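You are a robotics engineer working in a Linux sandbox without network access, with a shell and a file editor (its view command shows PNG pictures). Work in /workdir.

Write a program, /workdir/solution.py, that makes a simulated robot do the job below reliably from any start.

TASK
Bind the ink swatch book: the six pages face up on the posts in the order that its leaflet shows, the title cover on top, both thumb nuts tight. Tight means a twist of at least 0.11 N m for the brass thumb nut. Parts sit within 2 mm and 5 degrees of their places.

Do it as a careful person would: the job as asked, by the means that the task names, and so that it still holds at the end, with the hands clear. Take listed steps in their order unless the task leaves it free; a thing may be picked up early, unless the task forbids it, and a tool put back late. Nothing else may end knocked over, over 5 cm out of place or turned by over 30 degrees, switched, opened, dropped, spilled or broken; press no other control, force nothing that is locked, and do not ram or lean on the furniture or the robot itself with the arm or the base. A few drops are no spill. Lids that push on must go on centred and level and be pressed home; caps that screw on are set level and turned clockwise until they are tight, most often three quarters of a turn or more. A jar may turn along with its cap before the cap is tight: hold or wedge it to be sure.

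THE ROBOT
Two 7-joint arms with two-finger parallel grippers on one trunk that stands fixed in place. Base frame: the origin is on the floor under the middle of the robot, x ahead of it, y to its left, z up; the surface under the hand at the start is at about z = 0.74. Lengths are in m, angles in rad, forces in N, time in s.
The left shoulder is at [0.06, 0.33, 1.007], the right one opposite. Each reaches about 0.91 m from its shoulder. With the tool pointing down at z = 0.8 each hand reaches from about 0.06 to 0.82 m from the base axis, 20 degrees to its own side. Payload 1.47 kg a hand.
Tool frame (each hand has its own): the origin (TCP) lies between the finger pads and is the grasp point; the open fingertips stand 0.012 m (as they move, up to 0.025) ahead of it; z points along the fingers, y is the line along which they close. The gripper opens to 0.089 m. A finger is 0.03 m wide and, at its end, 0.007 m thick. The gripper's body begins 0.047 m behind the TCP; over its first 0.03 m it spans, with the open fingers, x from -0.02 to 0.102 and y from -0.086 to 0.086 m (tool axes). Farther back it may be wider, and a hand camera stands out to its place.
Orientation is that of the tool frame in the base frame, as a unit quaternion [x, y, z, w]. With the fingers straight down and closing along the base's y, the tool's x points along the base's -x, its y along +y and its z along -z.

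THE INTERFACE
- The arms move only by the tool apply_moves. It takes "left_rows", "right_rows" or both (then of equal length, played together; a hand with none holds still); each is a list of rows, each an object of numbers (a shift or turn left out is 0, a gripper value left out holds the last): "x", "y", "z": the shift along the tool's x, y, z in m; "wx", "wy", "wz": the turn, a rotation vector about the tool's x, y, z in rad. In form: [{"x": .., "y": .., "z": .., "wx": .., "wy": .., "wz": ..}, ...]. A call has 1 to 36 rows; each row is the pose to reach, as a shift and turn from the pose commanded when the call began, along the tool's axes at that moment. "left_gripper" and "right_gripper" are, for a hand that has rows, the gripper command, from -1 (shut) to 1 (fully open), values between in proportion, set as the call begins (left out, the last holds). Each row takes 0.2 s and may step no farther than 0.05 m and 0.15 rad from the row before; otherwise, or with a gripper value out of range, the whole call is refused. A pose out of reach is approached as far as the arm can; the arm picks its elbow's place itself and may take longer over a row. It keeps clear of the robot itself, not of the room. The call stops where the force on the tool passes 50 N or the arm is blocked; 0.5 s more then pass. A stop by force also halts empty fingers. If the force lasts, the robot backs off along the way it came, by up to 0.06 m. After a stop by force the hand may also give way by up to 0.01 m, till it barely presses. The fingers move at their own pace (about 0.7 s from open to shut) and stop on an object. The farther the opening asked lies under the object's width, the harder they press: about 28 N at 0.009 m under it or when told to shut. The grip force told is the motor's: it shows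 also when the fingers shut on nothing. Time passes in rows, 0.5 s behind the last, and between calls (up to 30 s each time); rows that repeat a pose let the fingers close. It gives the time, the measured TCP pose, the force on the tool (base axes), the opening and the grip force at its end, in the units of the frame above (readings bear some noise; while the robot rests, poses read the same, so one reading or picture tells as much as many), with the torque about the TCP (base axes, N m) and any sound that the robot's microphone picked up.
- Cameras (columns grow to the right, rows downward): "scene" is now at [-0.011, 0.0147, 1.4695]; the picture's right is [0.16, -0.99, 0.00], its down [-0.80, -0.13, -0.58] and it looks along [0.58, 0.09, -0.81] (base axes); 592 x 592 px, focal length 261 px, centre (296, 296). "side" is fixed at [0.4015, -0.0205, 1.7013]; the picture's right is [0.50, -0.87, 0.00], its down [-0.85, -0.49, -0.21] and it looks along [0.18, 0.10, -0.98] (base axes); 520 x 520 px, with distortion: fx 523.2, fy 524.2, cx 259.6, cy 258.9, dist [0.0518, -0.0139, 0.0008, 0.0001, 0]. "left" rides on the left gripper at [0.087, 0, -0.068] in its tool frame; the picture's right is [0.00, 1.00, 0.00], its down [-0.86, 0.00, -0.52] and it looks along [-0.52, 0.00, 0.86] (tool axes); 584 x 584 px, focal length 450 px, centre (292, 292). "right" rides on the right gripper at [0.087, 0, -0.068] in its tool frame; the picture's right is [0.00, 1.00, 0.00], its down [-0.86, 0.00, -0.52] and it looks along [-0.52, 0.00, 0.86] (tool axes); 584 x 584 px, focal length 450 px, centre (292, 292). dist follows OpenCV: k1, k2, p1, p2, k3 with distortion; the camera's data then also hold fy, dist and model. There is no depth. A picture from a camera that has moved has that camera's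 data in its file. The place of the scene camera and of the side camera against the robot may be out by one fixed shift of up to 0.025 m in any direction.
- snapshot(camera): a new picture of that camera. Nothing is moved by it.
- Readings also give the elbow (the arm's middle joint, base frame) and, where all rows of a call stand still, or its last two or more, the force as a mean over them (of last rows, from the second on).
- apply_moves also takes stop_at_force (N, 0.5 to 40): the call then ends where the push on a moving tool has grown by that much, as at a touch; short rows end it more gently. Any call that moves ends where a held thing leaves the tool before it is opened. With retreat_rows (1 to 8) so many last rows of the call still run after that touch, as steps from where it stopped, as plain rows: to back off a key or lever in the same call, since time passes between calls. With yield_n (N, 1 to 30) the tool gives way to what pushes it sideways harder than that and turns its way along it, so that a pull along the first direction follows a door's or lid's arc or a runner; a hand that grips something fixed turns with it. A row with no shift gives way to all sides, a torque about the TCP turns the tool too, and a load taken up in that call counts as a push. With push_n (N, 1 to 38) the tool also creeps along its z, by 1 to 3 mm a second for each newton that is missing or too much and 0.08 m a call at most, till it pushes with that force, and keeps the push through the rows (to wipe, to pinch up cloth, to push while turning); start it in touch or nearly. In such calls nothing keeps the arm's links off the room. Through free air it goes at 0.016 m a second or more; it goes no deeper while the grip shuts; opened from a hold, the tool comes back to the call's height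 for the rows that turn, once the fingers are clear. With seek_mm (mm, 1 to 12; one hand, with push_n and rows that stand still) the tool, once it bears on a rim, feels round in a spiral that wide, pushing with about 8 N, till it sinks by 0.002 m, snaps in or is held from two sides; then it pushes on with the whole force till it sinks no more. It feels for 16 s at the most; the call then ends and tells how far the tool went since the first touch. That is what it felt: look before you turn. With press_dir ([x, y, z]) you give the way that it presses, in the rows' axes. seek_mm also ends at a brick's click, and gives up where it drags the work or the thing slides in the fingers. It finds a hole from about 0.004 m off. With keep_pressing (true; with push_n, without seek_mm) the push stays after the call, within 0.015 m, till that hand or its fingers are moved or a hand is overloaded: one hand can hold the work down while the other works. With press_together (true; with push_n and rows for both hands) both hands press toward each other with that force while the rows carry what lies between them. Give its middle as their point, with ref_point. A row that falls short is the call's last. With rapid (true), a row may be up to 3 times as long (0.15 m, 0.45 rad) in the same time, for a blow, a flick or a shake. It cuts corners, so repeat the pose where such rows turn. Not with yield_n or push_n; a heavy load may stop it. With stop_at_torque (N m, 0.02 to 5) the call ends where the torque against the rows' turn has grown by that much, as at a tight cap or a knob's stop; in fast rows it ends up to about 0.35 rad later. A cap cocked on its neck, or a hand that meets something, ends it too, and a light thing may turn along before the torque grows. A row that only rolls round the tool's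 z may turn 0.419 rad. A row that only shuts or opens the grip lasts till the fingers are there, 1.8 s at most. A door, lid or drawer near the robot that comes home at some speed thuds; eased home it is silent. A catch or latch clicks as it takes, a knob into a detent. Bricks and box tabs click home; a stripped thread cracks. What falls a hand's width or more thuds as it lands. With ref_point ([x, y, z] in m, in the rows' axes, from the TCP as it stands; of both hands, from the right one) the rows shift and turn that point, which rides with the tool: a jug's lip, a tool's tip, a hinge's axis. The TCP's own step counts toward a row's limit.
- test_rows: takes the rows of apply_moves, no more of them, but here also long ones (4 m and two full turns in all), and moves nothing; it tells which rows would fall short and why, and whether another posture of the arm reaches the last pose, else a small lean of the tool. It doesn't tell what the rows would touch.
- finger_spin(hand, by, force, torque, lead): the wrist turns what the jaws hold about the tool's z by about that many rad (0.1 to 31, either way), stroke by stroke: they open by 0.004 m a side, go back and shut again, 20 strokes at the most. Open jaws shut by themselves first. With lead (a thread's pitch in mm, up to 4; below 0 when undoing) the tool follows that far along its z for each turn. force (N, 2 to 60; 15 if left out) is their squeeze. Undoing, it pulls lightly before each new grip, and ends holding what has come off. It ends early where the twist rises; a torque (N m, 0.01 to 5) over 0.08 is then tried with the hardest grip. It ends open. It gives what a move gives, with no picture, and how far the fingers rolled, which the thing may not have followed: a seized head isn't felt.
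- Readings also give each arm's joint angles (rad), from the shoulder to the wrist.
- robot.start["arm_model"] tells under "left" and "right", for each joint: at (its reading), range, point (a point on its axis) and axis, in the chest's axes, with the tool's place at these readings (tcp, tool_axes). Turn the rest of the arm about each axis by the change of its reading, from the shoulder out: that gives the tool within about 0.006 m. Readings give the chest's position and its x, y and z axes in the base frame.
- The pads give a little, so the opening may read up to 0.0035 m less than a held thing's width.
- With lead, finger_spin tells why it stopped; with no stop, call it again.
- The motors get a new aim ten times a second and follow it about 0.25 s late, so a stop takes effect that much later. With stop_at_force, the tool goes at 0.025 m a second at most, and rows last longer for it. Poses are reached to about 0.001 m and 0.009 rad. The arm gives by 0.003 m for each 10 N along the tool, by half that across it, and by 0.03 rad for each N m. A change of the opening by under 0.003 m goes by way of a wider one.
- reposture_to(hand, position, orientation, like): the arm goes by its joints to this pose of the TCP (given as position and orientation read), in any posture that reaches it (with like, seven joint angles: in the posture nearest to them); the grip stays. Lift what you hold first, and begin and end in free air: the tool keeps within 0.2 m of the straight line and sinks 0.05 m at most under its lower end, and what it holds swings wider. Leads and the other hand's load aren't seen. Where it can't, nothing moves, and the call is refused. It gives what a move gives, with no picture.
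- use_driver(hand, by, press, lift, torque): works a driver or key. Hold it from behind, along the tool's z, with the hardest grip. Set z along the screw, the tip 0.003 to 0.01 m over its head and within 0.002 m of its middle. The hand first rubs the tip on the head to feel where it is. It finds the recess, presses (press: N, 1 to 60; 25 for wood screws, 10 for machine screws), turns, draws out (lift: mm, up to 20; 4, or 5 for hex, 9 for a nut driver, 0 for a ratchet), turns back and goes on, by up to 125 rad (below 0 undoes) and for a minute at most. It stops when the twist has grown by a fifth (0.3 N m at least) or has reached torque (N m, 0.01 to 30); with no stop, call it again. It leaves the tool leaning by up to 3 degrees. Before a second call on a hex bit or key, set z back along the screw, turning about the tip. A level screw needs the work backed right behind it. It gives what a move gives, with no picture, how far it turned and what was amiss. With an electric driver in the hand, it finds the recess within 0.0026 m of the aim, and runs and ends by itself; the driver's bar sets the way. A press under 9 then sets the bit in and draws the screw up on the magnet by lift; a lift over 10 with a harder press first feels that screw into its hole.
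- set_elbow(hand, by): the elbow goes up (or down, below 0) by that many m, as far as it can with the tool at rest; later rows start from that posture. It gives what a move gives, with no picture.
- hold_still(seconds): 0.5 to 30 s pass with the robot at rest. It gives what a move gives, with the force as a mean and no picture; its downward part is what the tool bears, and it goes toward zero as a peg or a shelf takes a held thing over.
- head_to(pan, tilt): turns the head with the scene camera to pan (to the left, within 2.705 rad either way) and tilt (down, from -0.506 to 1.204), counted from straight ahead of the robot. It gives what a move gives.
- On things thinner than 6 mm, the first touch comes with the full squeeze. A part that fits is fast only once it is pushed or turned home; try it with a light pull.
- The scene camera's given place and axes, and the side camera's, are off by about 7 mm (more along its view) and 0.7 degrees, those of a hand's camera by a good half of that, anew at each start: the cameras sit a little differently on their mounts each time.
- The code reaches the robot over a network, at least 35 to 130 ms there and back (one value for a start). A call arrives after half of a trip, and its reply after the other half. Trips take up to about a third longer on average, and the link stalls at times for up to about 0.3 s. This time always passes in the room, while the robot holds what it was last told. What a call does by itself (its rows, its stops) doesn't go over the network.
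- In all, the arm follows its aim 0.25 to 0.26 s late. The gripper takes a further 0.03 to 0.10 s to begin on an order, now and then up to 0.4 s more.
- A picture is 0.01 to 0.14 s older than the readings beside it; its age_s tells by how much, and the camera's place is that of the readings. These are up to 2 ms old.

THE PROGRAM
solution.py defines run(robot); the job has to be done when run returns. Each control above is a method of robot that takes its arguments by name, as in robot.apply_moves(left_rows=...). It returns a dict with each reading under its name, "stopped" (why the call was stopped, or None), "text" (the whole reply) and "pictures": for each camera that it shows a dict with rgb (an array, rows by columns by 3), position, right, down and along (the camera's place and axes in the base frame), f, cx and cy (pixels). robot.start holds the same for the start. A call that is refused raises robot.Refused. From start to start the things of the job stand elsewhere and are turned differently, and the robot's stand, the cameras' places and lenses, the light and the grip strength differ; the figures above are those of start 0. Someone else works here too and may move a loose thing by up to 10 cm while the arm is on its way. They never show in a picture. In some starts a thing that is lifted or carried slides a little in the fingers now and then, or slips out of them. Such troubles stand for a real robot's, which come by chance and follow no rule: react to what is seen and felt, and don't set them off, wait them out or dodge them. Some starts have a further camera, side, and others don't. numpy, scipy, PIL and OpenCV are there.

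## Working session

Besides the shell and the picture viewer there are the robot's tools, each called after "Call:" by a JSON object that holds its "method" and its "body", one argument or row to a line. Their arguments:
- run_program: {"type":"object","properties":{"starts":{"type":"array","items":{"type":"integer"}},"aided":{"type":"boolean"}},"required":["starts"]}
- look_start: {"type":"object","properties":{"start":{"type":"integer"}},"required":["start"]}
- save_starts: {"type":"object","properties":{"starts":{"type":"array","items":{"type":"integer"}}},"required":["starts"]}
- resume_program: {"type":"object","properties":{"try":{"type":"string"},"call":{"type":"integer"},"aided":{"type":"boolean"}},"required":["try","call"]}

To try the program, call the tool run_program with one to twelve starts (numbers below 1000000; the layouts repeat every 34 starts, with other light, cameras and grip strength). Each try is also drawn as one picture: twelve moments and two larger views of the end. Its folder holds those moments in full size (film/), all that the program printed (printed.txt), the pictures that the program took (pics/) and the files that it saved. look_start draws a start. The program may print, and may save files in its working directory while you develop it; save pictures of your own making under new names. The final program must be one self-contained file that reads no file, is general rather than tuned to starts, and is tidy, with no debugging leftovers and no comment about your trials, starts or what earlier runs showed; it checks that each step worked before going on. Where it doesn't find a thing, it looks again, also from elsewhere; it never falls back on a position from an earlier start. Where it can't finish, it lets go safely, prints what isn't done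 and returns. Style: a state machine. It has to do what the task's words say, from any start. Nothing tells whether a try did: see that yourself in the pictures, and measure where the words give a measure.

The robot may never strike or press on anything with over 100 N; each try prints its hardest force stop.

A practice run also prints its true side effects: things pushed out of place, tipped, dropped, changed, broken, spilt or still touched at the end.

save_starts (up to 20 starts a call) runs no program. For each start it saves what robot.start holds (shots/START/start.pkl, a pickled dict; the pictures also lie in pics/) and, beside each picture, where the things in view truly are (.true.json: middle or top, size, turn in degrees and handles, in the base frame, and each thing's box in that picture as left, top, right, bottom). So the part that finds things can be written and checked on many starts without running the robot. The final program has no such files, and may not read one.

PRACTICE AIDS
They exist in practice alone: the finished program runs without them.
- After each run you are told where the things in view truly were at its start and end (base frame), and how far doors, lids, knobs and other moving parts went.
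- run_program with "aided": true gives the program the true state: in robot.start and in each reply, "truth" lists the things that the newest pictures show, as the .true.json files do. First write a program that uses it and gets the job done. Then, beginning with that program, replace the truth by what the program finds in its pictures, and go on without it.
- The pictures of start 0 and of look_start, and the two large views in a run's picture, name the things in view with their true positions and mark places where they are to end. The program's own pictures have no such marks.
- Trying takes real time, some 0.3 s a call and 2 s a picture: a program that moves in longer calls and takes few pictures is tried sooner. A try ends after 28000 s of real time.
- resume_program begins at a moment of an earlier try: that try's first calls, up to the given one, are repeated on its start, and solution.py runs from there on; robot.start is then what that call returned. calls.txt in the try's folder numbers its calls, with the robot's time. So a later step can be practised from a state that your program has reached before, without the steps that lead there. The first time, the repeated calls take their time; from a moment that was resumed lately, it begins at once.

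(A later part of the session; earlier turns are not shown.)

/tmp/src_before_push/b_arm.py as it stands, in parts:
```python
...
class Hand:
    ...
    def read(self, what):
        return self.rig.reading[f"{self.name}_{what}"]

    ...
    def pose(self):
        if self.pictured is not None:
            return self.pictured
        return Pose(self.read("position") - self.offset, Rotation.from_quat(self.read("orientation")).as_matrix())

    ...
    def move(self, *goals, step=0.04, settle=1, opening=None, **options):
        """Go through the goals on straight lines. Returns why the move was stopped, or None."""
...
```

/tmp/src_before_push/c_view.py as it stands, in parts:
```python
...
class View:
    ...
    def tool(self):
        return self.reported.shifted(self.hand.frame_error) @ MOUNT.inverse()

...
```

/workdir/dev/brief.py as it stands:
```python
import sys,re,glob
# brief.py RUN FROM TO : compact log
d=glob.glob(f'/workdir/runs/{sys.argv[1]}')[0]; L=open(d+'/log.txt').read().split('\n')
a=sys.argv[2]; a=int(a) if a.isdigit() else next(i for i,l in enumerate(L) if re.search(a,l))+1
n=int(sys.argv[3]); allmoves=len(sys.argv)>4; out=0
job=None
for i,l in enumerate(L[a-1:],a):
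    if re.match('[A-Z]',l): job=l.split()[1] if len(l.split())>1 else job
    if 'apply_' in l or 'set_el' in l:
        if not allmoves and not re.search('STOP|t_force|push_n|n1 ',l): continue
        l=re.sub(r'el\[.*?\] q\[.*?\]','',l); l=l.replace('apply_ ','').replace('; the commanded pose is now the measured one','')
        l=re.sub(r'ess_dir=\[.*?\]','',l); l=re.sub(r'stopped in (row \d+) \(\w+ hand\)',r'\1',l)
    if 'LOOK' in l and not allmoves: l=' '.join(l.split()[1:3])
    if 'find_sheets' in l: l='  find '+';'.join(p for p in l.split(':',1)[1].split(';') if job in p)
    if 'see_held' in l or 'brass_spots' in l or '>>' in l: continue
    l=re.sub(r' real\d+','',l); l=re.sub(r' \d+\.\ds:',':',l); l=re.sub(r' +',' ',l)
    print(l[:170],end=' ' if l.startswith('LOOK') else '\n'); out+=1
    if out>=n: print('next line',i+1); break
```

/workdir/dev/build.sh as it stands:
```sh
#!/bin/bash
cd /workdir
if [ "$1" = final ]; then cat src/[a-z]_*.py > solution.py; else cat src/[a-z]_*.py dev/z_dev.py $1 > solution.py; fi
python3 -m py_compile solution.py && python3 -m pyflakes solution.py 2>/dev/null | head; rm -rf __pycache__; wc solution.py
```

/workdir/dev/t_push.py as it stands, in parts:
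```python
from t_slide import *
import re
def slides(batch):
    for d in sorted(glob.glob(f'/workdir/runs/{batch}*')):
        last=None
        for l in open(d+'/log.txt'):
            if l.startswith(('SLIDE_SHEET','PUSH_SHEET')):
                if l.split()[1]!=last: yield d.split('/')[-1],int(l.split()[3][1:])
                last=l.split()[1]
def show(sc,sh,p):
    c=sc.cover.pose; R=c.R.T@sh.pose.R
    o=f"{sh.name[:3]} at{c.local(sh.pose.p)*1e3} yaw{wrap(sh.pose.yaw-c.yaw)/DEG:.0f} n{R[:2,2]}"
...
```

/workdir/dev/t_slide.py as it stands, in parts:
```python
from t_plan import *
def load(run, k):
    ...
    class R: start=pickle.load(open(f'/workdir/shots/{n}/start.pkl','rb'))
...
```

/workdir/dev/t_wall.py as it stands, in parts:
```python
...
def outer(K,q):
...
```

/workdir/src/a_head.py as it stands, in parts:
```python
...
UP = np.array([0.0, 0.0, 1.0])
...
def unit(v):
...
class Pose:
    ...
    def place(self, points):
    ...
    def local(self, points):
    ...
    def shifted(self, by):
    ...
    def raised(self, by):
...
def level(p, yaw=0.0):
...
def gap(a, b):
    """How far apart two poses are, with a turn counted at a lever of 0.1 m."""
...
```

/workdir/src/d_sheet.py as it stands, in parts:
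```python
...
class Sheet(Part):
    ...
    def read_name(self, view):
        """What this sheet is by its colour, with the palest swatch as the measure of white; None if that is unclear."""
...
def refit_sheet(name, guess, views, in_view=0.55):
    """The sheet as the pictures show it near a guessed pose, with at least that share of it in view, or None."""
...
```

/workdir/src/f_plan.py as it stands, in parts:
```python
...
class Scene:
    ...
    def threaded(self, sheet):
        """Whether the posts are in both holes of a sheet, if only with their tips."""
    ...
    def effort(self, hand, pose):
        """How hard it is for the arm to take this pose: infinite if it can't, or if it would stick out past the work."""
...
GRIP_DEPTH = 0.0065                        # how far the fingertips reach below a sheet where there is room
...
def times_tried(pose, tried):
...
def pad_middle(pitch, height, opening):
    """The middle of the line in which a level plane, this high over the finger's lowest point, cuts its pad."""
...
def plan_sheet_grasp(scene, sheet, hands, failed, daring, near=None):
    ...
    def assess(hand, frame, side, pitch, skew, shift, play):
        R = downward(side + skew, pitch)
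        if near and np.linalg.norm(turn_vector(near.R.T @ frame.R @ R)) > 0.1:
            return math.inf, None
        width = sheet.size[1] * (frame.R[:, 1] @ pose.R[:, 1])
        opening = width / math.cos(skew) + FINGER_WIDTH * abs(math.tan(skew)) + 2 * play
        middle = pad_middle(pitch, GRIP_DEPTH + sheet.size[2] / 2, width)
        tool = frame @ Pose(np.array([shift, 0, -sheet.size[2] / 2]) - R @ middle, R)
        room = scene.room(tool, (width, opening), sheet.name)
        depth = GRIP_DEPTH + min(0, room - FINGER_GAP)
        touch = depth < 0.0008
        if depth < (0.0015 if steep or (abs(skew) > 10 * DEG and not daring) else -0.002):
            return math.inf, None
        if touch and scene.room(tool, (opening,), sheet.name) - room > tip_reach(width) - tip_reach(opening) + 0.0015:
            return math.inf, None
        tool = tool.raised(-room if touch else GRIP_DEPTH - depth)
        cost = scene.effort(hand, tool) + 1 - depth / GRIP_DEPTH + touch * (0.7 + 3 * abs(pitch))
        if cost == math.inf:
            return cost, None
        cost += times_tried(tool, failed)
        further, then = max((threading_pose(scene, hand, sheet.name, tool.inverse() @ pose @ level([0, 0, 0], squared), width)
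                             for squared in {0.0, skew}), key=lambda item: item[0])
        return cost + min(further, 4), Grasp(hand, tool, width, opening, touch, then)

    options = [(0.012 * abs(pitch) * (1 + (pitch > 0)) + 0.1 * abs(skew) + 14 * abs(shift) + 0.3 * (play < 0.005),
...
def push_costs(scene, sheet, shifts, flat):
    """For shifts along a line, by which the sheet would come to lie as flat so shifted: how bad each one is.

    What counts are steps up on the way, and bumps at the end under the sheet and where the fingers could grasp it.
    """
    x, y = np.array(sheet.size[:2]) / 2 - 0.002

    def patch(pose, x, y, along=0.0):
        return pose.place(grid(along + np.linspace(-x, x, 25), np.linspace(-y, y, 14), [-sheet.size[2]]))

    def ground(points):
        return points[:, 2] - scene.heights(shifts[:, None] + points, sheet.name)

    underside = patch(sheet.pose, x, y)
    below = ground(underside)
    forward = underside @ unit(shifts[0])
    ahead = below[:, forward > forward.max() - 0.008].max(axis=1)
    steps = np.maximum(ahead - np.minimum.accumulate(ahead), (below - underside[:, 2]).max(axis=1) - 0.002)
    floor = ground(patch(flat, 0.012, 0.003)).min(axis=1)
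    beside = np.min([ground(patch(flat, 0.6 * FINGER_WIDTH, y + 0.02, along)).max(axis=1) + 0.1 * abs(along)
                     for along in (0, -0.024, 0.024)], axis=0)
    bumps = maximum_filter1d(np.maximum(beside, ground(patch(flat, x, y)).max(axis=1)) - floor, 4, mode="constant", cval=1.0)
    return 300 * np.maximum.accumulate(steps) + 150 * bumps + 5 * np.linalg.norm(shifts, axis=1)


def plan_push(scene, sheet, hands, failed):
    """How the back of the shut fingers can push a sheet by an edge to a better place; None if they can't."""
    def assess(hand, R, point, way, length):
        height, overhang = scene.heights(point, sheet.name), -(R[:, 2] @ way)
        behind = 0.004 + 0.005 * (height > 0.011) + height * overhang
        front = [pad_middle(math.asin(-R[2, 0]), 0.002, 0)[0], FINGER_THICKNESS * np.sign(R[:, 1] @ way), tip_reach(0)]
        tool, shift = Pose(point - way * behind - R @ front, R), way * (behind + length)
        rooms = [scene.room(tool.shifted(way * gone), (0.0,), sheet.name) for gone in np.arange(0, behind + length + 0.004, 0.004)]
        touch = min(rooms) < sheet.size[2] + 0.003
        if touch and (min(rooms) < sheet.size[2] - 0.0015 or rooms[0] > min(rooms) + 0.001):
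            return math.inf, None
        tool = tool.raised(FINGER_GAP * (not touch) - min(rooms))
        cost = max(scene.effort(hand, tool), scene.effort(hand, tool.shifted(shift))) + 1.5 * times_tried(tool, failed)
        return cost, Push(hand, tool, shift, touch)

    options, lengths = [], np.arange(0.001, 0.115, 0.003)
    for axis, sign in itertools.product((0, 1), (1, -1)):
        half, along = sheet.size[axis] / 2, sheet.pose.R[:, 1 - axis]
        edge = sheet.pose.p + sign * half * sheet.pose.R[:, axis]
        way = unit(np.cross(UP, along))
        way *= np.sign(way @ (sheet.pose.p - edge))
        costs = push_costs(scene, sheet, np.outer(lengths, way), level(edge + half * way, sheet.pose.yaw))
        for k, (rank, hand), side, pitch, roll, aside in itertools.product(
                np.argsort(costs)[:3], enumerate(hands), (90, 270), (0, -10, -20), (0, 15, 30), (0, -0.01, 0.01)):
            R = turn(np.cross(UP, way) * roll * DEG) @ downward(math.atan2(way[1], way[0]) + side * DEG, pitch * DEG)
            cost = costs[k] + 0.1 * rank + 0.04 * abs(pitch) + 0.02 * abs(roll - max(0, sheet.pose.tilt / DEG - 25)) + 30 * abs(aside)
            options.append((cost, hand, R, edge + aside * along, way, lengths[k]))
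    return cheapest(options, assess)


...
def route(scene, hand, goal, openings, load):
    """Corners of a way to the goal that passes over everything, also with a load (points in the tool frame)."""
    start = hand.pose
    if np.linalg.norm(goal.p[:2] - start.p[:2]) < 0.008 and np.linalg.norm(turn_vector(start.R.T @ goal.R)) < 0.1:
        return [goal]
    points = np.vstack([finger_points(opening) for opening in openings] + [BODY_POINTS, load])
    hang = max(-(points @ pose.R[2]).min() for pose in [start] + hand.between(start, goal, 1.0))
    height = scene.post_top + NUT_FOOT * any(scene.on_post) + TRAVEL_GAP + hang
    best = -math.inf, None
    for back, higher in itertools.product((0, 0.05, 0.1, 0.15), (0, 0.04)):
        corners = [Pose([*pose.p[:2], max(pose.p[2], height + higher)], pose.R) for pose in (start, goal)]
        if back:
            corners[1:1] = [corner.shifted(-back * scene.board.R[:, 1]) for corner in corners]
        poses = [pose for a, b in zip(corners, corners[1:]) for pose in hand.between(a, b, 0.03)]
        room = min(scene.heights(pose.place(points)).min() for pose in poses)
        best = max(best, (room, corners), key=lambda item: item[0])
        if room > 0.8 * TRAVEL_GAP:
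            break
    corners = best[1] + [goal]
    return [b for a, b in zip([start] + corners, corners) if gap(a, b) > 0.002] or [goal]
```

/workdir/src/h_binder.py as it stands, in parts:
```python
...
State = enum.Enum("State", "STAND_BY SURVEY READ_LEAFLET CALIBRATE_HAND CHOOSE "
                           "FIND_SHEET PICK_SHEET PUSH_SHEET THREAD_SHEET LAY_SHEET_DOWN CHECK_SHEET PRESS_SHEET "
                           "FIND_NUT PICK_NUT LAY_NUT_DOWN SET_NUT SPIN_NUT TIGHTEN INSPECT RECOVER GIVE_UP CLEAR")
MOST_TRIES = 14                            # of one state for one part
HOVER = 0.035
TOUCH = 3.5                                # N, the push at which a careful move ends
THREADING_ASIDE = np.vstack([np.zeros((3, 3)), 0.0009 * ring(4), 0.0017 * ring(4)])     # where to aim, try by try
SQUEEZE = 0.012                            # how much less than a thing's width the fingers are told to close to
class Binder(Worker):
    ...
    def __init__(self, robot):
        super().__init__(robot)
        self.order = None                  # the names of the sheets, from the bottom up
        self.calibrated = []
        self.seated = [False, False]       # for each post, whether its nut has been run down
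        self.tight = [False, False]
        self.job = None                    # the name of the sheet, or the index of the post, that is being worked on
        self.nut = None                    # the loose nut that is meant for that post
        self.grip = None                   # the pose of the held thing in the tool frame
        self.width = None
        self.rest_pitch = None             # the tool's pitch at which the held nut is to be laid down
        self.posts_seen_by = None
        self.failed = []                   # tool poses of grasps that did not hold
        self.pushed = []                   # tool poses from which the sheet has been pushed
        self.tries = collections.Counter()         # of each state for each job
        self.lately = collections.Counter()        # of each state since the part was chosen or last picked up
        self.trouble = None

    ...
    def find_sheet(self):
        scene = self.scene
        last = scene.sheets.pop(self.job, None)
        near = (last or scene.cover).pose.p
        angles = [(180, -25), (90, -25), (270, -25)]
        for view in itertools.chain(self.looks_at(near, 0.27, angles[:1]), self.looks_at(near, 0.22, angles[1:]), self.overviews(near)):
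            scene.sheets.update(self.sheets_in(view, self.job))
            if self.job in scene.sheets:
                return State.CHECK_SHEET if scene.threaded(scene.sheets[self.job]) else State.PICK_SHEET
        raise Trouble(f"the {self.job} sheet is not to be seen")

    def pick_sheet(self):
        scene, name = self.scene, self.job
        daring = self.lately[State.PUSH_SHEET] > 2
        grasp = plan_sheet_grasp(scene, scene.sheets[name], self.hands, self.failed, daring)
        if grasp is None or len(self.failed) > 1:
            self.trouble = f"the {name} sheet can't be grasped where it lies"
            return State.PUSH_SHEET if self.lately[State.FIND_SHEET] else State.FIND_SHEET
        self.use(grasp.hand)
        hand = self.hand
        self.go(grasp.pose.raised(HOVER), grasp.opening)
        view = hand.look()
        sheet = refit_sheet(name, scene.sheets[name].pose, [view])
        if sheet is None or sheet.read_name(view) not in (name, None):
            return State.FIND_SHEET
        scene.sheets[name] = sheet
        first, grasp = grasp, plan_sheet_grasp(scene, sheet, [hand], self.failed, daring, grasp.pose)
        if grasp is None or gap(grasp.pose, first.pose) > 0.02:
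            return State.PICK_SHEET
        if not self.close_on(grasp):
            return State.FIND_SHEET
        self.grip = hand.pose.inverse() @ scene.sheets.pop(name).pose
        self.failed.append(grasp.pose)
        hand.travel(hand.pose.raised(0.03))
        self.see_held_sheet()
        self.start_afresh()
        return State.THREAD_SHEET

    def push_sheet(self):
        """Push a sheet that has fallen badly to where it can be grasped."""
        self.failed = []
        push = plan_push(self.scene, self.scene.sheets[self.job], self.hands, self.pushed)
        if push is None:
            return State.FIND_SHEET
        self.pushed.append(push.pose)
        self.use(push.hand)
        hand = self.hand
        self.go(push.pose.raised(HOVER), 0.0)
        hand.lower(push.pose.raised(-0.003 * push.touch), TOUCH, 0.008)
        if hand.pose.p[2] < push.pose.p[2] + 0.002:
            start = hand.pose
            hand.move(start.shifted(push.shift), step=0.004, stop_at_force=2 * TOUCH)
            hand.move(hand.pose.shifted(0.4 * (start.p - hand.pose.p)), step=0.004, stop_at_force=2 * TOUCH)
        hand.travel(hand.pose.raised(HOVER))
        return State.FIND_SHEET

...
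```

```bash
cd /workdir; cp -r src /tmp/src_before_019; python3 - <<'EOF'
import re
p='src/f_plan.py'; s=open(p).read()
s=s.replace('''        tool = tool.raised(-room if touch else GRIP_DEPTH - depth)
        cost = scene.effort(hand, tool) + 1 - depth / GRIP_DEPTH + touch * (0.7 + 3 * abs(pitch))
        if cost == math.inf:
            return cost, None
        cost += times_tried(tool, failed)
''','''        tool = tool.raised(-room if touch else GRIP_DEPTH - depth)
        off_middle = abs(pose.local(tool.place(pad_middle(pitch, max(depth, 0) + sheet.size[2] / 2, width)))[0])
        if off_middle > max(shifts) + 0.002:
            return math.inf, None
        cost = scene.effort(hand, tool) + 1 - depth / GRIP_DEPTH + touch * (0.7 + 3 * abs(pitch))
        if cost == math.inf:
            return cost, None
        cost += 14 * max(0.0, off_middle - abs(shift)) + times_tried(tool, failed)
''')
s=s.replace('''    What counts are steps up on the way, and bumps at the end under the sheet and where the fingers could grasp it.
    """''','''    What counts are steps up on the way, and bumps at the end under the sheet and where the fingers could grasp it.
    A leaning sheet goes only a short way uphill, or it would tip over.
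    """''')
s=s.replace('''    underside = patch(sheet.pose, x, y)
    below = ground(underside)
    forward = underside @ unit(shifts[0])
    ahead = below[:, forward > forward.max() - 0.008].max(axis=1)
    steps = np.maximum(ahead - np.minimum.accumulate(ahead), (below - underside[:, 2]).max(axis=1) - 0.002)
''','''    way, lengths = unit(shifts[0]), np.linalg.norm(shifts, axis=1)
    underside = patch(sheet.pose, x, y)
    leading = underside[underside @ way > (underside @ way).max() - 0.008]
    uphill = sheet.pose.R[:, 2] @ way < -0.15
    ahead = np.maximum(ground(leading), leading[:, 2] if uphill else 0.0)
    steps = (ahead - np.minimum.accumulate(ahead)).max(axis=1) + uphill * np.where(lengths > 0.02, 1.0, 0.003)
''')
s=s.replace('''150 * bumps + 5 * np.linalg.norm(shifts, axis=1)''','''150 * bumps + 5 * lengths''')
s=s.replace('''def plan_push(scene, sheet, hands, failed):
    """How the back''','''def plan_push(scene, sheet, hands, earlier):
    """How the back''')
s=s.replace('''        cost = max(scene.effort(hand, tool), scene.effort(hand, tool.shifted(shift))) + 1.5 * times_tried(tool, failed)
        return cost, Push''','''        cost = max(scene.effort(hand, tool), scene.effort(hand, tool.shifted(shift)))
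        return cost + times_tried(tool, [push.pose for push in earlier]), Push''')
s=s.replace('''level(edge + half * way, sheet.pose.yaw))
        for k''','''level(edge + half * way, sheet.pose.yaw))
        costs += 2 * sum(unit(push.shift) @ way > 0.9 for push in earlier)
        for k''')
open(p,'w').write(s)

p='src/h_binder.py'; s=open(p).read()
s=s.replace("MOST_TRIES = 14 ","MOST_TRIES = 20 ")
s=s.replace('''        self.pushed = []                   # tool poses from which the sheet has been pushed''','''        self.pushed = []                   # pushes that the sheet has had where it lies''')
s=s.replace('''            if self.job in scene.sheets:
                return State.CHECK_SHEET if scene.threaded(scene.sheets[self.job]) else State.PICK_SHEET
''','''            sheet = scene.sheets.get(self.job)
            if sheet:
                if last is None or gap(sheet.pose, last.pose) > 0.015:
                    self.failed, self.pushed = [], []
                return State.CHECK_SHEET if scene.threaded(sheet) else State.PICK_SHEET
''')
s=s.replace('''        sheet = refit_sheet(name, scene.sheets[name].pose, [view])
        if sheet is None or sheet.read_name(view) not in (name, None):
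            return State.FIND_SHEET
''','''        sheet = refit_sheet(name, scene.sheets[name].pose, [view], 0.55 if self.lately[State.FIND_SHEET] == 0 else 0.3)
        if sheet is None or sheet.read_name(view) not in (name, None):
            self.failed.append(grasp.pose)
            return State.FIND_SHEET
''')
s=s.replace('''        self.pushed.append(push.pose)
''','''        self.pushed.append(push)
''')
s=s.replace('''            start = hand.pose
            hand.move(start.shifted(push.shift), step=0.004, stop_at_force=2 * TOUCH)
            hand.move(hand.pose.shifted(0.4 * (start.p - hand.pose.p)), step=0.004, stop_at_force=2 * TOUCH)
''','''            start = hand.pose
            hand.move(start.raised(-0.0008 * push.touch), start.raised(-0.0008 * push.touch).shifted(push.shift), step=0.004, stop_at_force=PUSH)
            hand.move(hand.pose.shifted(0.4 * (start.p - hand.pose.p)), step=0.004, stop_at_force=PUSH)
''')
s=s.replace('''THREADING_ASIDE =''','''PUSH = 8.0                                 # N, the most with which a sheet is pushed along
THREADING_ASIDE =''',1)
open(p,'w').write(s)
EOF
dev/build.sh; cd dev; python3 t_push.py 018
```

```text
  2149  12808 109583 solution.py
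136 88 - pur at[-4.4 -1.2 18.8] yaw-0 n[-0.  -0.5] -> l tip[-4.3 36.7  3.6] y-90 p-0 shift[ -0.1 -22.   -0. ] touch0 0.3 0.1s
136 170 G tea at[-167.   -10.     9.1] yaw50 n[0. 0.] -> l tip[-118.3   32.7    5. ] y-130 p-0 shift[-25.7 -30.7  -0. ] touch1 2.0 0.1s
136 258 - tit at[-6.9 -1.1 25. ] yaw1 n[-0.  -0.3] -> l tip[59.1  0.2 15.6] y-179 p-0 shift[-16.   -0.4  -0. ] touch0 0.3 0.1s
137 49 - bla at[ 6.8 -6.  15.9] yaw0 n[-0.  -0.5] -> l tip[ 6.7 32.1  1.2] y-90 p-0 shift[  0. -16.  -0.] touch0 0.3 0.1s
137 89 - pur at[-10.7  -4.2  18.3] yaw-0 n[ 0.  -0.5] -> l tip[-10.6  34.3   3.6] y-90 p-0 shift[ -0. -19.  -0.] touch0 0.3 0.1s
137 143 G blu at[136.1   0.5  10.4] yaw-36 n[ 0. -0.] -> r tip[188.2 -36.7   5. ] y145 p-0 shift[-17.9  12.8   0. ] touch1 0.9 0.1s
138 224 - tit at[-45.7  61.5   1.9] yaw-0 n[0. 0.] -> l tip[15.3 61.  -3. ] y180 p-0 shift[-110.     0.8    0. ] touch1 0.6 0.1s
141 105 - blu at[ 8.1  0.  21.9] yaw-0 n[-0.  -0.5] -> l tip[ 8.4 46.   7.8] y-90 p0 r15 shift[ -0.2 -32.8  -0. ] touch0 0.3 0.1s
141 171 - gre at[ 6.2 -2.3 22.4] yaw-1 n[-0.  -0.4] -> r tip[ 6.8 37.6 10.8] y-91 p-0 shift[ -0.3 -22.   -0. ] touch0 0.3 0.1s
148 194 - gre at[ 4.5 -3.4 21.6] yaw-2 n[ 0.  -0.4] -> l tip[ 5.8 36.6 10.8] y-92 p-0 shift[ -0.6 -22.   -0. ] touch0 0.3 0.1s
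148 272 - tit at[-18.5  30.7  19.5] yaw-0 n[0.  0.7] -> l tip[-18.3 -11.5  30. ] y-90 p-0 r-15 shift[ 0.  58.4  0. ] touch0 0.3 0.1s
153 73 - pur at[ 4.8  1.5 19.9] yaw-0 n[-0.  -0.6] -> r tip[ 4.8 47.   5.4] y-90 p0 r15 shift[ -0.  -33.4  -0. ] touch0 0.3 0.1s
153 224 - tit at[-6.   6.9 26.4] yaw-1 n[-0.  -0.3] -> l tip[-4.9 49.3 15.6] y-92 p-0 shift[ -0.9 -34.   -0. ] touch0 0.3 0.1s
159 49 - bla at[-5.3 -9.  15.4] yaw0 n[-0.  -0.5] -> l tip[-5.5 29.7  1.2] y-90 p-0 shift[  0. -16.  -0.] touch0 0.3 0.1s
159 86 - pur at[-15.7  -3.8  18.1] yaw11 n[ 0.1 -0.5] -> l tip[-32.   27.5  27. ] y-79 p-0 shift[  2.1 -10.8  -0. ] touch1 0.3 0.1s
165 211 - tit at[-38.6  50.8   9.7] yaw10 n[-0.1  0.4] -> l tip[-105.6   51.1    3.3] y-170 p-20 shift[104.4  18.1   0. ] touch0 0.3 0.8s
171 79 - pur at[ 6.1 -3.3 19.2] yaw2 n[ 0.  -0.5] -> l tip[ 5.  34.9  3.6] y-88 p-0 shift[  0.6 -22.   -0. ] touch0 0.3 0.1s
171 144 - tea at[ 7.7 -0.7 22.1] yaw-1 n[-0.  -0.4] -> l tip[ 8.3 38.6  8.4] y-91 p-0 shift[ -0.4 -25.   -0. ] touch0 0.3 0.1s
171 178 - gre at[  1.7 -28.1  12.8] yaw-3 n[-0.  -0.5] -> l tip[ 4.2 10.8 10.8] y-93 p-0 shift[ -3.3 -57.9  -0. ] touch0 0.3 0.1s
173 49 - bla at[-7.4  4.  19.4] yaw-0 n[-0.  -0.7] -> l tip[-7.5 48.4  3. ] y-90 p0 r15 shift[ -0.  -34.6  -0. ] touch0 0.3 0.1s
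173 110 - blu at[-6.2  0.1 20.5] yaw-0 n[-0.  -0.5] -> l tip[-6.2 38.6  6. ] y-90 p-0 shift[ -0. -22.  -0.] touch0 0.3 0.1s
173 195 - red at[ 2.6  8.4 25.9] yaw0 n[-0.  -0.4] -> l tip[ 2.5 47.8 13.2] y-90 p-0 shift[  0.1 -34.   -0. ] touch0 0.3 0.1s
176 49 - bla at[-9.1  2.  19.1] yaw0 n[-0.  -0.6] -> l tip[-9.2 47.1  3. ] y-90 p0 r15 shift[  0.  -31.2  -0. ] touch0 0.3 0.1s
176 106 - blu at[-3.7  3.3 21.7] yaw0 n[-0.  -0.5] -> l tip[-3.8 49.   7.8] y-90 p0 r15 shift[  0. -33.  -0.] touch0 0.3 0.1s
176 194 G gre at[-154.    -9.7    4.8] yaw-73 n[-0.1  0. ] -> l tip[-136.9  -66.1   -1.8] y107 p-0 shift[-27.9  90.8   0. ] touch0 1.5 0.1s
177 49 - bla at[-1.  -7.  16.2] yaw0 n[ 0.  -0.5] -> l tip[-1.1 38.7  3. ] y-90 p-0 r15 shift[  0.1 -23.7  -0. ] touch0 0.3 0.1s
```

```bash
cd /workdir; cat dev/t_posts.py; dev/brief.py runs/018_start171 'PUSH_SHEET green' 14 all 2>/dev/null | cut -c1-200 | sed -n 40,75p
```

```text
from t_steep import *
for d in sorted(glob.glob(f'/workdir/runs/{sys.argv[1]}*')):
    run=d.split('/')[-1]; out=[]; state=None
    for l in open(d+'/log.txt'):
        if re.match('[A-Z]',l): state=l.split(); first=True
        m=re.search(r'LOOK v(\d+)',l)
        if m and state[0]=='CHECK_SHEET' and first:
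            first=False
            s=pickle.load(open(f"{d}/s{int(state[3][1:]):03d}.pkl",'rb')); v,_=lv(run,int(m.group(1))); P=Pose(*s['cover'])
            stack=sum(sheet_size(n)[2] for n in s['bound']+[s['job']]); r=[]
            for off in (0,0.003,0.012):
                c=PostCover(P.shifted(off*heading(len(out))),(0.002,0.002,0.0001,1e-4,1e-4,0.01),stack); fit([c],[v],(8,5,3,2)); r.append((c.support,np.linalg.norm(c.pose.p-P.p)*1e3))
            out.append(f"{r[0][0]:.2f}/{r[0][1]:.1f},{r[1][1]:.1f},{r[2][0]:.2f}")
    print(run[-3:],' '.join(out))
```

```bash
cd /workdir/dev; cat > /tmp/t1.py <<'EOF'
import sys; sys.path.insert(0,'/workdir/dev')
from t_push import *
np.set_printoptions(precision=1,linewidth=220)
for run,k in (('018_start136',258),('018_start177',49),('018_start171',178)):
    rig,sc,s=load(run,k); sheet=sc.sheets[s['job']]
    lengths=np.arange(0.001,0.115,0.003)
    print(run,[sc.cover.pose.local(n.pose.p)*1e3 for n in sc.nuts])
    for axis, sign in itertools.product((0, 1), (1, -1)):
        half, along = sheet.size[axis] / 2, sheet.pose.R[:, 1 - axis]
        edge = sheet.pose.p + sign * half * sheet.pose.R[:, axis]
        way = unit(np.cross(UP, along))
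        way *= np.sign(way @ (sheet.pose.p - edge))
        print(way@sc.cover.pose.R, np.minimum(9.9,push_costs(sc, sheet, np.outer(lengths, way), level(edge + half * way, sheet.pose.yaw)))[:30])
    P=[]
    for i in range(4):
        p=plan_push(sc,sheet,rig.hands,P); print(show(sc,sheet,p)); P.append(p)
EOF
python3 /tmp/t1.py
```

```text
018_start136 [array([-29.5, -89.6,  -4.9]), array([219.7, 112.6,  -4.8])]
[-1. -0. -0.] [9.9 9.9 1.9 1.9 2.  2.  2.  2.  2.  4.2 4.2 4.2 4.2 4.7 4.7 4.7 7.1 7.2 7.2 7.2 7.2 7.2 7.2 7.3 7.3 7.3 7.3 7.3 5.4 5.5]
[1. 0. 0.] [9.9 9.9 1.9 1.9 2.  2.  2.  2.  2.  2.  2.  2.1 2.1 2.1 4.3 4.3 4.3 4.8 4.8 4.8 7.2 7.2 7.2 7.3 7.3 7.3 7.3 7.3 7.3 7.3]
[ 0. -1. -0.] [9.9 9.9 1.9 1.9 2.  2.  2.3 2.3 2.3 2.3 2.8 2.8 2.8 2.8 2.8 2.8 2.9 5.3 5.3 5.3 5.4 5.4 5.4 5.4 5.4 5.4 4.1 4.1 5.9 5.9]
[-0.  1.  0.] [9.9 9.9 2.8 2.8 2.9 2.9 2.9 9.9 9.9 9.9 9.9 9.9 9.9 9.9 9.9 9.9 9.9 9.9 9.9 9.9 9.9 9.9 9.9 9.9 9.9 9.9 9.9 9.9 9.9 9.9]
tit at[-6.9 -1.1 25. ] yaw1 n[-0.  -0.3] -> l tip[59.1  0.2 15.6] y-179 p-0 shift[-16.   -0.4  -0. ] touch0
tit at[-6.9 -1.1 25. ] yaw1 n[-0.  -0.3] -> l tip[-72.9  -2.5   1.2] y-179 p-0 shift[16.   0.4  0. ] touch0
tit at[-6.9 -1.1 25. ] yaw1 n[-0.  -0.3] -> l tip[-7.8 41.7 15.6] y-89 p-0 shift[  0.3 -16.   -0. ] touch0
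tit at[-6.9 -1.1 25. ] yaw1 n[-0.  -0.3] -> l tip[-72.9  -2.5  15.6] y-179 p-0 shift[19.   0.4  0. ] touch0
018_start177 [array([ -72.8, -137.5,    2.7]), array([304.8, -93. ,   2.7])]
[-1.  0. -0.] [9.9 9.9 4.1 4.1 4.1 4.1 4.1 4.2 4.2 4.2 4.2 4.2 4.2 4.3 7.5 8.  8.  8.  8.1 8.1 8.1 8.1 8.1 8.1 8.1 8.2 8.2 8.2 8.2 5.4]
[ 1. -0.  0.] [9.9 9.9 4.1 4.1 4.1 4.1 4.1 4.2 4.2 4.2 4.2 4.2 4.2 4.2 7.6 8.1 8.1 8.1 8.1 8.2 8.2 8.2 8.2 8.2 8.2 8.2 8.3 8.3 8.3 8.3]
[ 0. -1. -0.] [9.9 9.9 0.  0.1 0.1 0.1 0.1 0.6 0.6 0.6 0.6 0.6 0.6 0.7 0.7 0.7 0.7 0.7 0.7 0.7 0.8 0.8 0.8 0.8 0.8 2.2 2.2 2.2 2.2 2.2]
[-0.  1.  0.] [9.9 9.9 6.3 6.3 6.4 6.4 6.4 9.9 9.9 9.9 9.9 9.9 9.9 9.9 9.9 9.9 9.9 9.9 9.9 9.9 9.9 9.9 9.9 9.9 9.9 9.9 9.9 9.9 9.9 9.9]
bla at[-1.  -7.  16.2] yaw0 n[ 0.  -0.5] -> l tip[-1.1 38.7  3. ] y-90 p-0 r15 shift[  0.1 -23.7  -0. ] touch0
bla at[-1.  -7.  16.2] yaw0 n[ 0.  -0.5] -> l tip[-20.4  38.1  28.5] y-90 p-10 r15 shift[  0.1 -23.6  -0. ] touch0
bla at[-1.  -7.  16.2] yaw0 n[ 0.  -0.5] -> l tip[66.9 -6.8  3. ] y-180 p-0 r15 shift[-119.1    0.    -0. ] touch0
bla at[-1.  -7.  16.2] yaw0 n[ 0.  -0.5] -> l tip[-65.   -7.2   1.2] y-180 p-0 shift[16. -0.  0.] touch0
018_start171 [array([-234.5,  123. ,   -3.3]), array([288.8,  66.9,  -3.3])]
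[-1.   0.1  0. ] [9.9 9.9 1.5 1.5 4.1 4.1 4.1 4.2 1.9 1.9 2.  2.  2.  2.  2.  2.  2.1 2.2 2.2 2.2 4.6 4.6 4.6 4.6 4.7 4.7 4.7 4.7 4.7 4.7]
[ 1.  -0.1 -0. ] [9.9 9.9 1.5 1.5 1.5 1.5 1.5 1.6 1.6 1.6 1.6 1.6 1.6 5.4 5.8 5.9 5.9 5.9 5.9 5.9 5.9 5.9 6.  6.  6.  6.  6.  6.  6.1 6.1]
[-0.1 -1.  -0. ] [9.9 9.9 1.9 1.9 2.  2.  2.  2.  2.  2.  2.  2.1 2.1 2.1 2.1 1.  0.7 0.7 2.1 2.1 2.1 2.1 2.1 2.2 2.2 2.2 2.2 2.2 2.2 2.2]
[0.1 1.  0. ] [9.9 9.9 2.4 3.6 3.6 3.6 4.9 9.9 9.9 9.9 9.9 9.9 9.9 9.9 9.9 9.9 9.9 9.9 9.9 9.9 9.9 9.9 9.9 9.9 9.9 9.9 9.9 9.9 9.9 9.9]
gre at[  1.7 -28.1  12.8] yaw-3 n[-0.  -0.5] -> l tip[ 4.2 10.8 10.8] y-93 p-0 shift[ -3.3 -57.9  -0. ] touch0
gre at[  1.7 -28.1  12.8] yaw-3 n[-0.  -0.5] -> l tip[ 66.2 -23.1  10.8] y176 p-0 shift[-16.    1.1   0. ] touch0
gre at[  1.7 -28.1  12.8] yaw-3 n[-0.  -0.5] -> l tip[-56.6 -15.8  10.8] y176 p-0 shift[11.  -0.8 -0. ] touch0
gre at[  1.7 -28.1  12.8] yaw-3 n[-0.  -0.5] -> l tip[ -0.6 -62.   -3. ] y87 p-0 shift[ 0.6 11.   0. ] touch1
```

```bash
cd /workdir; python3 - <<'EOF'
p='src/f_plan.py'; s=open(p).read()
s=s.replace('''    bumps = maximum_filter1d(np.maximum(beside, ground(patch(flat, x, y)).max(axis=1)) - floor, 4, mode="constant", cval=1.0)
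''','''    under = ground(patch(flat, x, y)).max(axis=1)
    bumps = maximum_filter1d(np.maximum(beside - floor, 2 * (under - floor)), 4, mode="constant", cval=1.0)
''')
open(p,'w').write(s)
EOF
dev/build.sh; cd dev; python3 t_push.py 018; python3 /tmp/t1.py | grep -v '^\['
```

```text
  2150  12815 109615 solution.py
136 88 - pur at[-4.4 -1.2 18.8] yaw-0 n[-0.  -0.5] -> l tip[-4.3 36.7  3.6] y-90 p-0 shift[ -0.1 -22.   -0. ] touch0 0.3 0.1s
136 170 G tea at[-167.   -10.     9.1] yaw50 n[0. 0.] -> l tip[-118.3   32.7    5. ] y-130 p-0 shift[-25.7 -30.7  -0. ] touch1 2.0 0.1s
136 258 - tit at[-6.9 -1.1 25. ] yaw1 n[-0.  -0.3] -> l tip[59.1  0.2 15.6] y-179 p-0 shift[-16.   -0.4  -0. ] touch0 0.3 0.1s
137 49 - bla at[ 6.8 -6.  15.9] yaw0 n[-0.  -0.5] -> l tip[ 6.7 32.1  1.2] y-90 p-0 shift[  0. -16.  -0.] touch0 0.3 0.1s
137 89 - pur at[-10.7  -4.2  18.3] yaw-0 n[ 0.  -0.5] -> l tip[-10.6  34.3   3.6] y-90 p-0 shift[ -0. -19.  -0.] touch0 0.3 0.1s
137 143 G blu at[136.1   0.5  10.4] yaw-36 n[ 0. -0.] -> r tip[188.2 -36.7   5. ] y145 p-0 shift[-17.9  12.8   0. ] touch1 1.0 0.1s
138 224 - tit at[-45.7  61.5   1.9] yaw-0 n[0. 0.] -> l tip[15.3 61.  -3. ] y180 p-0 shift[-110.     0.8    0. ] touch1 0.6 0.1s
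141 105 - blu at[ 8.1  0.  21.9] yaw-0 n[-0.  -0.5] -> l tip[ 8.4 46.   7.8] y-90 p0 r15 shift[ -0.2 -32.8  -0. ] touch0 0.3 0.1s
141 171 - gre at[ 6.2 -2.3 22.4] yaw-1 n[-0.  -0.4] -> r tip[ 6.8 37.6 10.8] y-91 p-0 shift[ -0.3 -22.   -0. ] touch0 0.3 0.1s
148 194 - gre at[ 4.5 -3.4 21.6] yaw-2 n[ 0.  -0.4] -> l tip[ 5.8 36.6 10.8] y-92 p-0 shift[ -0.6 -22.   -0. ] touch0 0.3 0.1s
148 272 - tit at[-18.5  30.7  19.5] yaw-0 n[0.  0.7] -> l tip[-18.3 -11.5  30. ] y-90 p-0 r-15 shift[ 0.  58.4  0. ] touch0 0.3 0.1s
153 73 - pur at[ 4.8  1.5 19.9] yaw-0 n[-0.  -0.6] -> r tip[ 4.8 47.   5.4] y-90 p0 r15 shift[ -0.  -33.4  -0. ] touch0 0.3 0.1s
153 224 - tit at[-6.   6.9 26.4] yaw-1 n[-0.  -0.3] -> l tip[-4.9 49.3 15.6] y-92 p-0 shift[ -0.9 -34.   -0. ] touch0 0.3 0.1s
159 49 - bla at[-5.3 -9.  15.4] yaw0 n[-0.  -0.5] -> l tip[-5.5 29.7  1.2] y-90 p-0 shift[  0. -16.  -0.] touch0 0.3 0.1s
159 86 - pur at[-15.7  -3.8  18.1] yaw11 n[ 0.1 -0.5] -> l tip[-32.   27.5  27. ] y-79 p-0 shift[  2.1 -10.8  -0. ] touch1 0.3 0.1s
165 211 - tit at[-38.6  50.8   9.7] yaw10 n[-0.1  0.4] -> l tip[-105.2   48.7    0.8] y-170 p-10 shift[92.6 16.1  0. ] touch0 0.3 0.5s
171 79 - pur at[ 6.1 -3.3 19.2] yaw2 n[ 0.  -0.5] -> l tip[ 5.  34.9  3.6] y-88 p-0 shift[  0.6 -22.   -0. ] touch0 0.3 0.1s
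171 144 - tea at[ 7.7 -0.7 22.1] yaw-1 n[-0.  -0.4] -> l tip[ 8.3 38.6  8.4] y-91 p-0 shift[ -0.4 -25.   -0. ] touch0 0.3 0.1s
171 178 - gre at[  1.7 -28.1  12.8] yaw-3 n[-0.  -0.5] -> l tip[ 4.2 10.8 10.8] y-93 p-0 shift[ -3.3 -57.9  -0. ] touch0 0.3 0.1s
173 49 - bla at[-7.4  4.  19.4] yaw-0 n[-0.  -0.7] -> l tip[-7.5 48.4  3. ] y-90 p0 r15 shift[ -0.  -34.6  -0. ] touch0 0.3 0.1s
173 110 - blu at[-6.2  0.1 20.5] yaw-0 n[-0.  -0.5] -> l tip[-6.2 38.6  6. ] y-90 p-0 shift[ -0. -22.  -0.] touch0 0.3 0.1s
173 195 - red at[ 2.6  8.4 25.9] yaw0 n[-0.  -0.4] -> l tip[ 2.5 47.8 13.2] y-90 p-0 shift[  0.1 -34.   -0. ] touch0 0.3 0.1s
176 49 - bla at[-9.1  2.  19.1] yaw0 n[-0.  -0.6] -> l tip[-9.2 47.1  3. ] y-90 p0 r15 shift[  0.  -31.2  -0. ] touch0 0.3 0.1s
176 106 - blu at[-3.7  3.3 21.7] yaw0 n[-0.  -0.5] -> l tip[-3.8 49.   7.8] y-90 p0 r15 shift[  0. -33.  -0.] touch0 0.3 0.1s
176 194 G gre at[-154.    -9.7    4.8] yaw-73 n[-0.1  0. ] -> l tip[-136.9  -66.1   -1.8] y107 p-0 shift[-27.9  90.8   0. ] touch0 1.5 0.1s
177 49 - bla at[-1.  -7.  16.2] yaw0 n[ 0.  -0.5] -> l tip[-1.1 38.7  3. ] y-90 p-0 r15 shift[  0.1 -23.7  -0. ] touch0 0.3 0.1s
018_start136 [array([-29.5, -89.6,  -4.9]), array([219.7, 112.6,  -4.8])]
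tit at[-6.9 -1.1 25. ] yaw1 n[-0.  -0.3] -> l tip[59.1  0.2 15.6] y-179 p-0 shift[-16.   -0.4  -0. ] touch0
tit at[-6.9 -1.1 25. ] yaw1 n[-0.  -0.3] -> l tip[-72.9  -2.5   1.2] y-179 p-0 shift[16.   0.4  0. ] touch0
tit at[-6.9 -1.1 25. ] yaw1 n[-0.  -0.3] -> l tip[-7.8 41.7 15.6] y-89 p-0 shift[  0.3 -16.   -0. ] touch0
tit at[-6.9 -1.1 25. ] yaw1 n[-0.  -0.3] -> l tip[-72.9  -2.5  15.6] y-179 p-0 shift[19.   0.4  0. ] touch0
018_start177 [array([ -72.8, -137.5,    2.7]), array([304.8, -93. ,   2.7])]
bla at[-1.  -7.  16.2] yaw0 n[ 0.  -0.5] -> l tip[-1.1 38.7  3. ] y-90 p-0 r15 shift[  0.1 -23.7  -0. ] touch0
bla at[-1.  -7.  16.2] yaw0 n[ 0.  -0.5] -> l tip[-20.4  38.1  28.5] y-90 p-10 r15 shift[  0.1 -23.6  -0. ] touch0
bla at[-1.  -7.  16.2] yaw0 n[ 0.  -0.5] -> l tip[66.9 -6.8  3. ] y-180 p-0 r15 shift[-119.1    0.    -0. ] touch0
bla at[-1.  -7.  16.2] yaw0 n[ 0.  -0.5] -> r tip[-72.3  -7.2   4.7] y-180 p0 r-30 shift[126.3  -0.    0. ] touch0
018_start171 [array([-234.5,  123. ,   -3.3]), array([288.8,  66.9,  -3.3])]
gre at[  1.7 -28.1  12.8] yaw-3 n[-0.  -0.5] -> l tip[ 4.2 10.8 10.8] y-93 p-0 shift[ -3.3 -57.9  -0. ] touch0
gre at[  1.7 -28.1  12.8] yaw-3 n[-0.  -0.5] -> l tip[13.6 10.3 24.4] y87 p-10 shift[ -3.3 -57.9  -0. ] touch1
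gre at[  1.7 -28.1  12.8] yaw-3 n[-0.  -0.5] -> l tip[-56.6 -15.8  10.8] y176 p-0 shift[11.  -0.8 -0. ] touch0
gre at[  1.7 -28.1  12.8] yaw-3 n[-0.  -0.5] -> l tip[ 66.2 -23.1  10.8] y176 p-0 shift[-16.    1.1   0. ] touch0
```

```bash
cd /workdir/dev; python3 /tmp/t1.py | head -5; grep -n "bumps" ../src/f_plan.py; head -20 t_slide.py
```

```text
018_start136 [array([-29.5, -89.6,  -4.9]), array([219.7, 112.6,  -4.8])]
[-1. -0. -0.] [9.9 9.9 3.8 3.8 3.8 3.9 3.9 3.9 3.9 8.2 8.3 8.3 8.3 9.2 9.2 9.2 9.9 9.9 9.9 9.9 9.9 9.9 9.9 9.9 9.9 9.9 9.9 9.9 8.  8.1]
[1. 0. 0.] [9.9 9.9 3.8 3.8 3.8 3.9 3.9 3.9 3.9 3.9 3.9 3.9 4.  4.  8.3 8.3 8.3 9.3 9.3 9.3 9.9 9.9 9.9 9.9 9.9 9.9 9.9 9.9 9.9 9.9]
[ 0. -1. -0.] [9.9 9.9 3.8 3.8 3.8 3.9 4.4 4.4 4.4 4.5 5.4 5.4 5.4 5.4 5.4 5.5 5.5 7.9 7.9 5.3 5.4 5.4 5.4 5.4 5.4 5.4 5.3 5.3 8.9 8.9]
[-0.  1.  0.] [9.9 9.9 4.7 4.7 4.7 4.8 4.8 9.9 9.9 9.9 9.9 9.9 9.9 9.9 9.9 9.9 9.9 9.9 9.9 9.9 9.9 9.9 9.9 9.9 9.9 9.9 9.9 9.9 9.9 9.9]
216:    What counts are steps up on the way, and bumps at the end under the sheet and where the fingers could grasp it.
237:    bumps = maximum_filter1d(np.maximum(beside - floor, 2 * (under - floor)), 4, mode="constant", cval=1.0)
238:    return 300 * np.maximum.accumulate(steps) + 150 * bumps + 5 * lengths
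from t_plan import *
def load(run, k):
    n=int(run.split('start')[1])%34
    class R: start=pickle.load(open(f'/workdir/shots/{n}/start.pkl','rb'))
    rig=Rig(R); s=pickle.load(open(f'/workdir/runs/{run}/s{k:03d}.pkl','rb')); sc=Scene()
    sc.set_cover(PostCover(Pose(*s['cover']),ON_A_LEVEL)); sc.leaflet_foot=s['foot']; sc.risers=[Pose(*r) for r in s['risers']]
    sc.sheets={n:Sheet(n,Pose(*p)) for n,p in s['sheets'].items()}; sc.bound=s['bound']; sc.nuts=[Nut(Pose(*p)) for p in s['nuts']]
    sc.on_post=[p and Nut(Pose(*p)) for p in s['on_post']]
    for h in rig.hands: h.parking.p[1]=sc.board.p[1]+0.38*h.side; h.pictured=h.parking
    return rig,sc,s
if __name__=='__main__':
  for k in map(int,sys.argv[2:]):
    rig,sc,s=load(sys.argv[1],k); sh=sc.sheets[s['job']]
    t=time.time(); g=plan_sheet_grasp(sc,sh,rig.hands,[],False); print(sh.pose.p*1e3,sh.pose.tilt/DEG,g and (desc(g.pose),g.touch),'%.1fs'%(time.time()-t))
    t=time.time(); p=plan_slide(sc,sh,rig.hands); print('   ',p and (p[0].name,p[1].p*1e3,desc(p[1]),p[2]*1e3),'%.1fs'%(time.time()-t))
```

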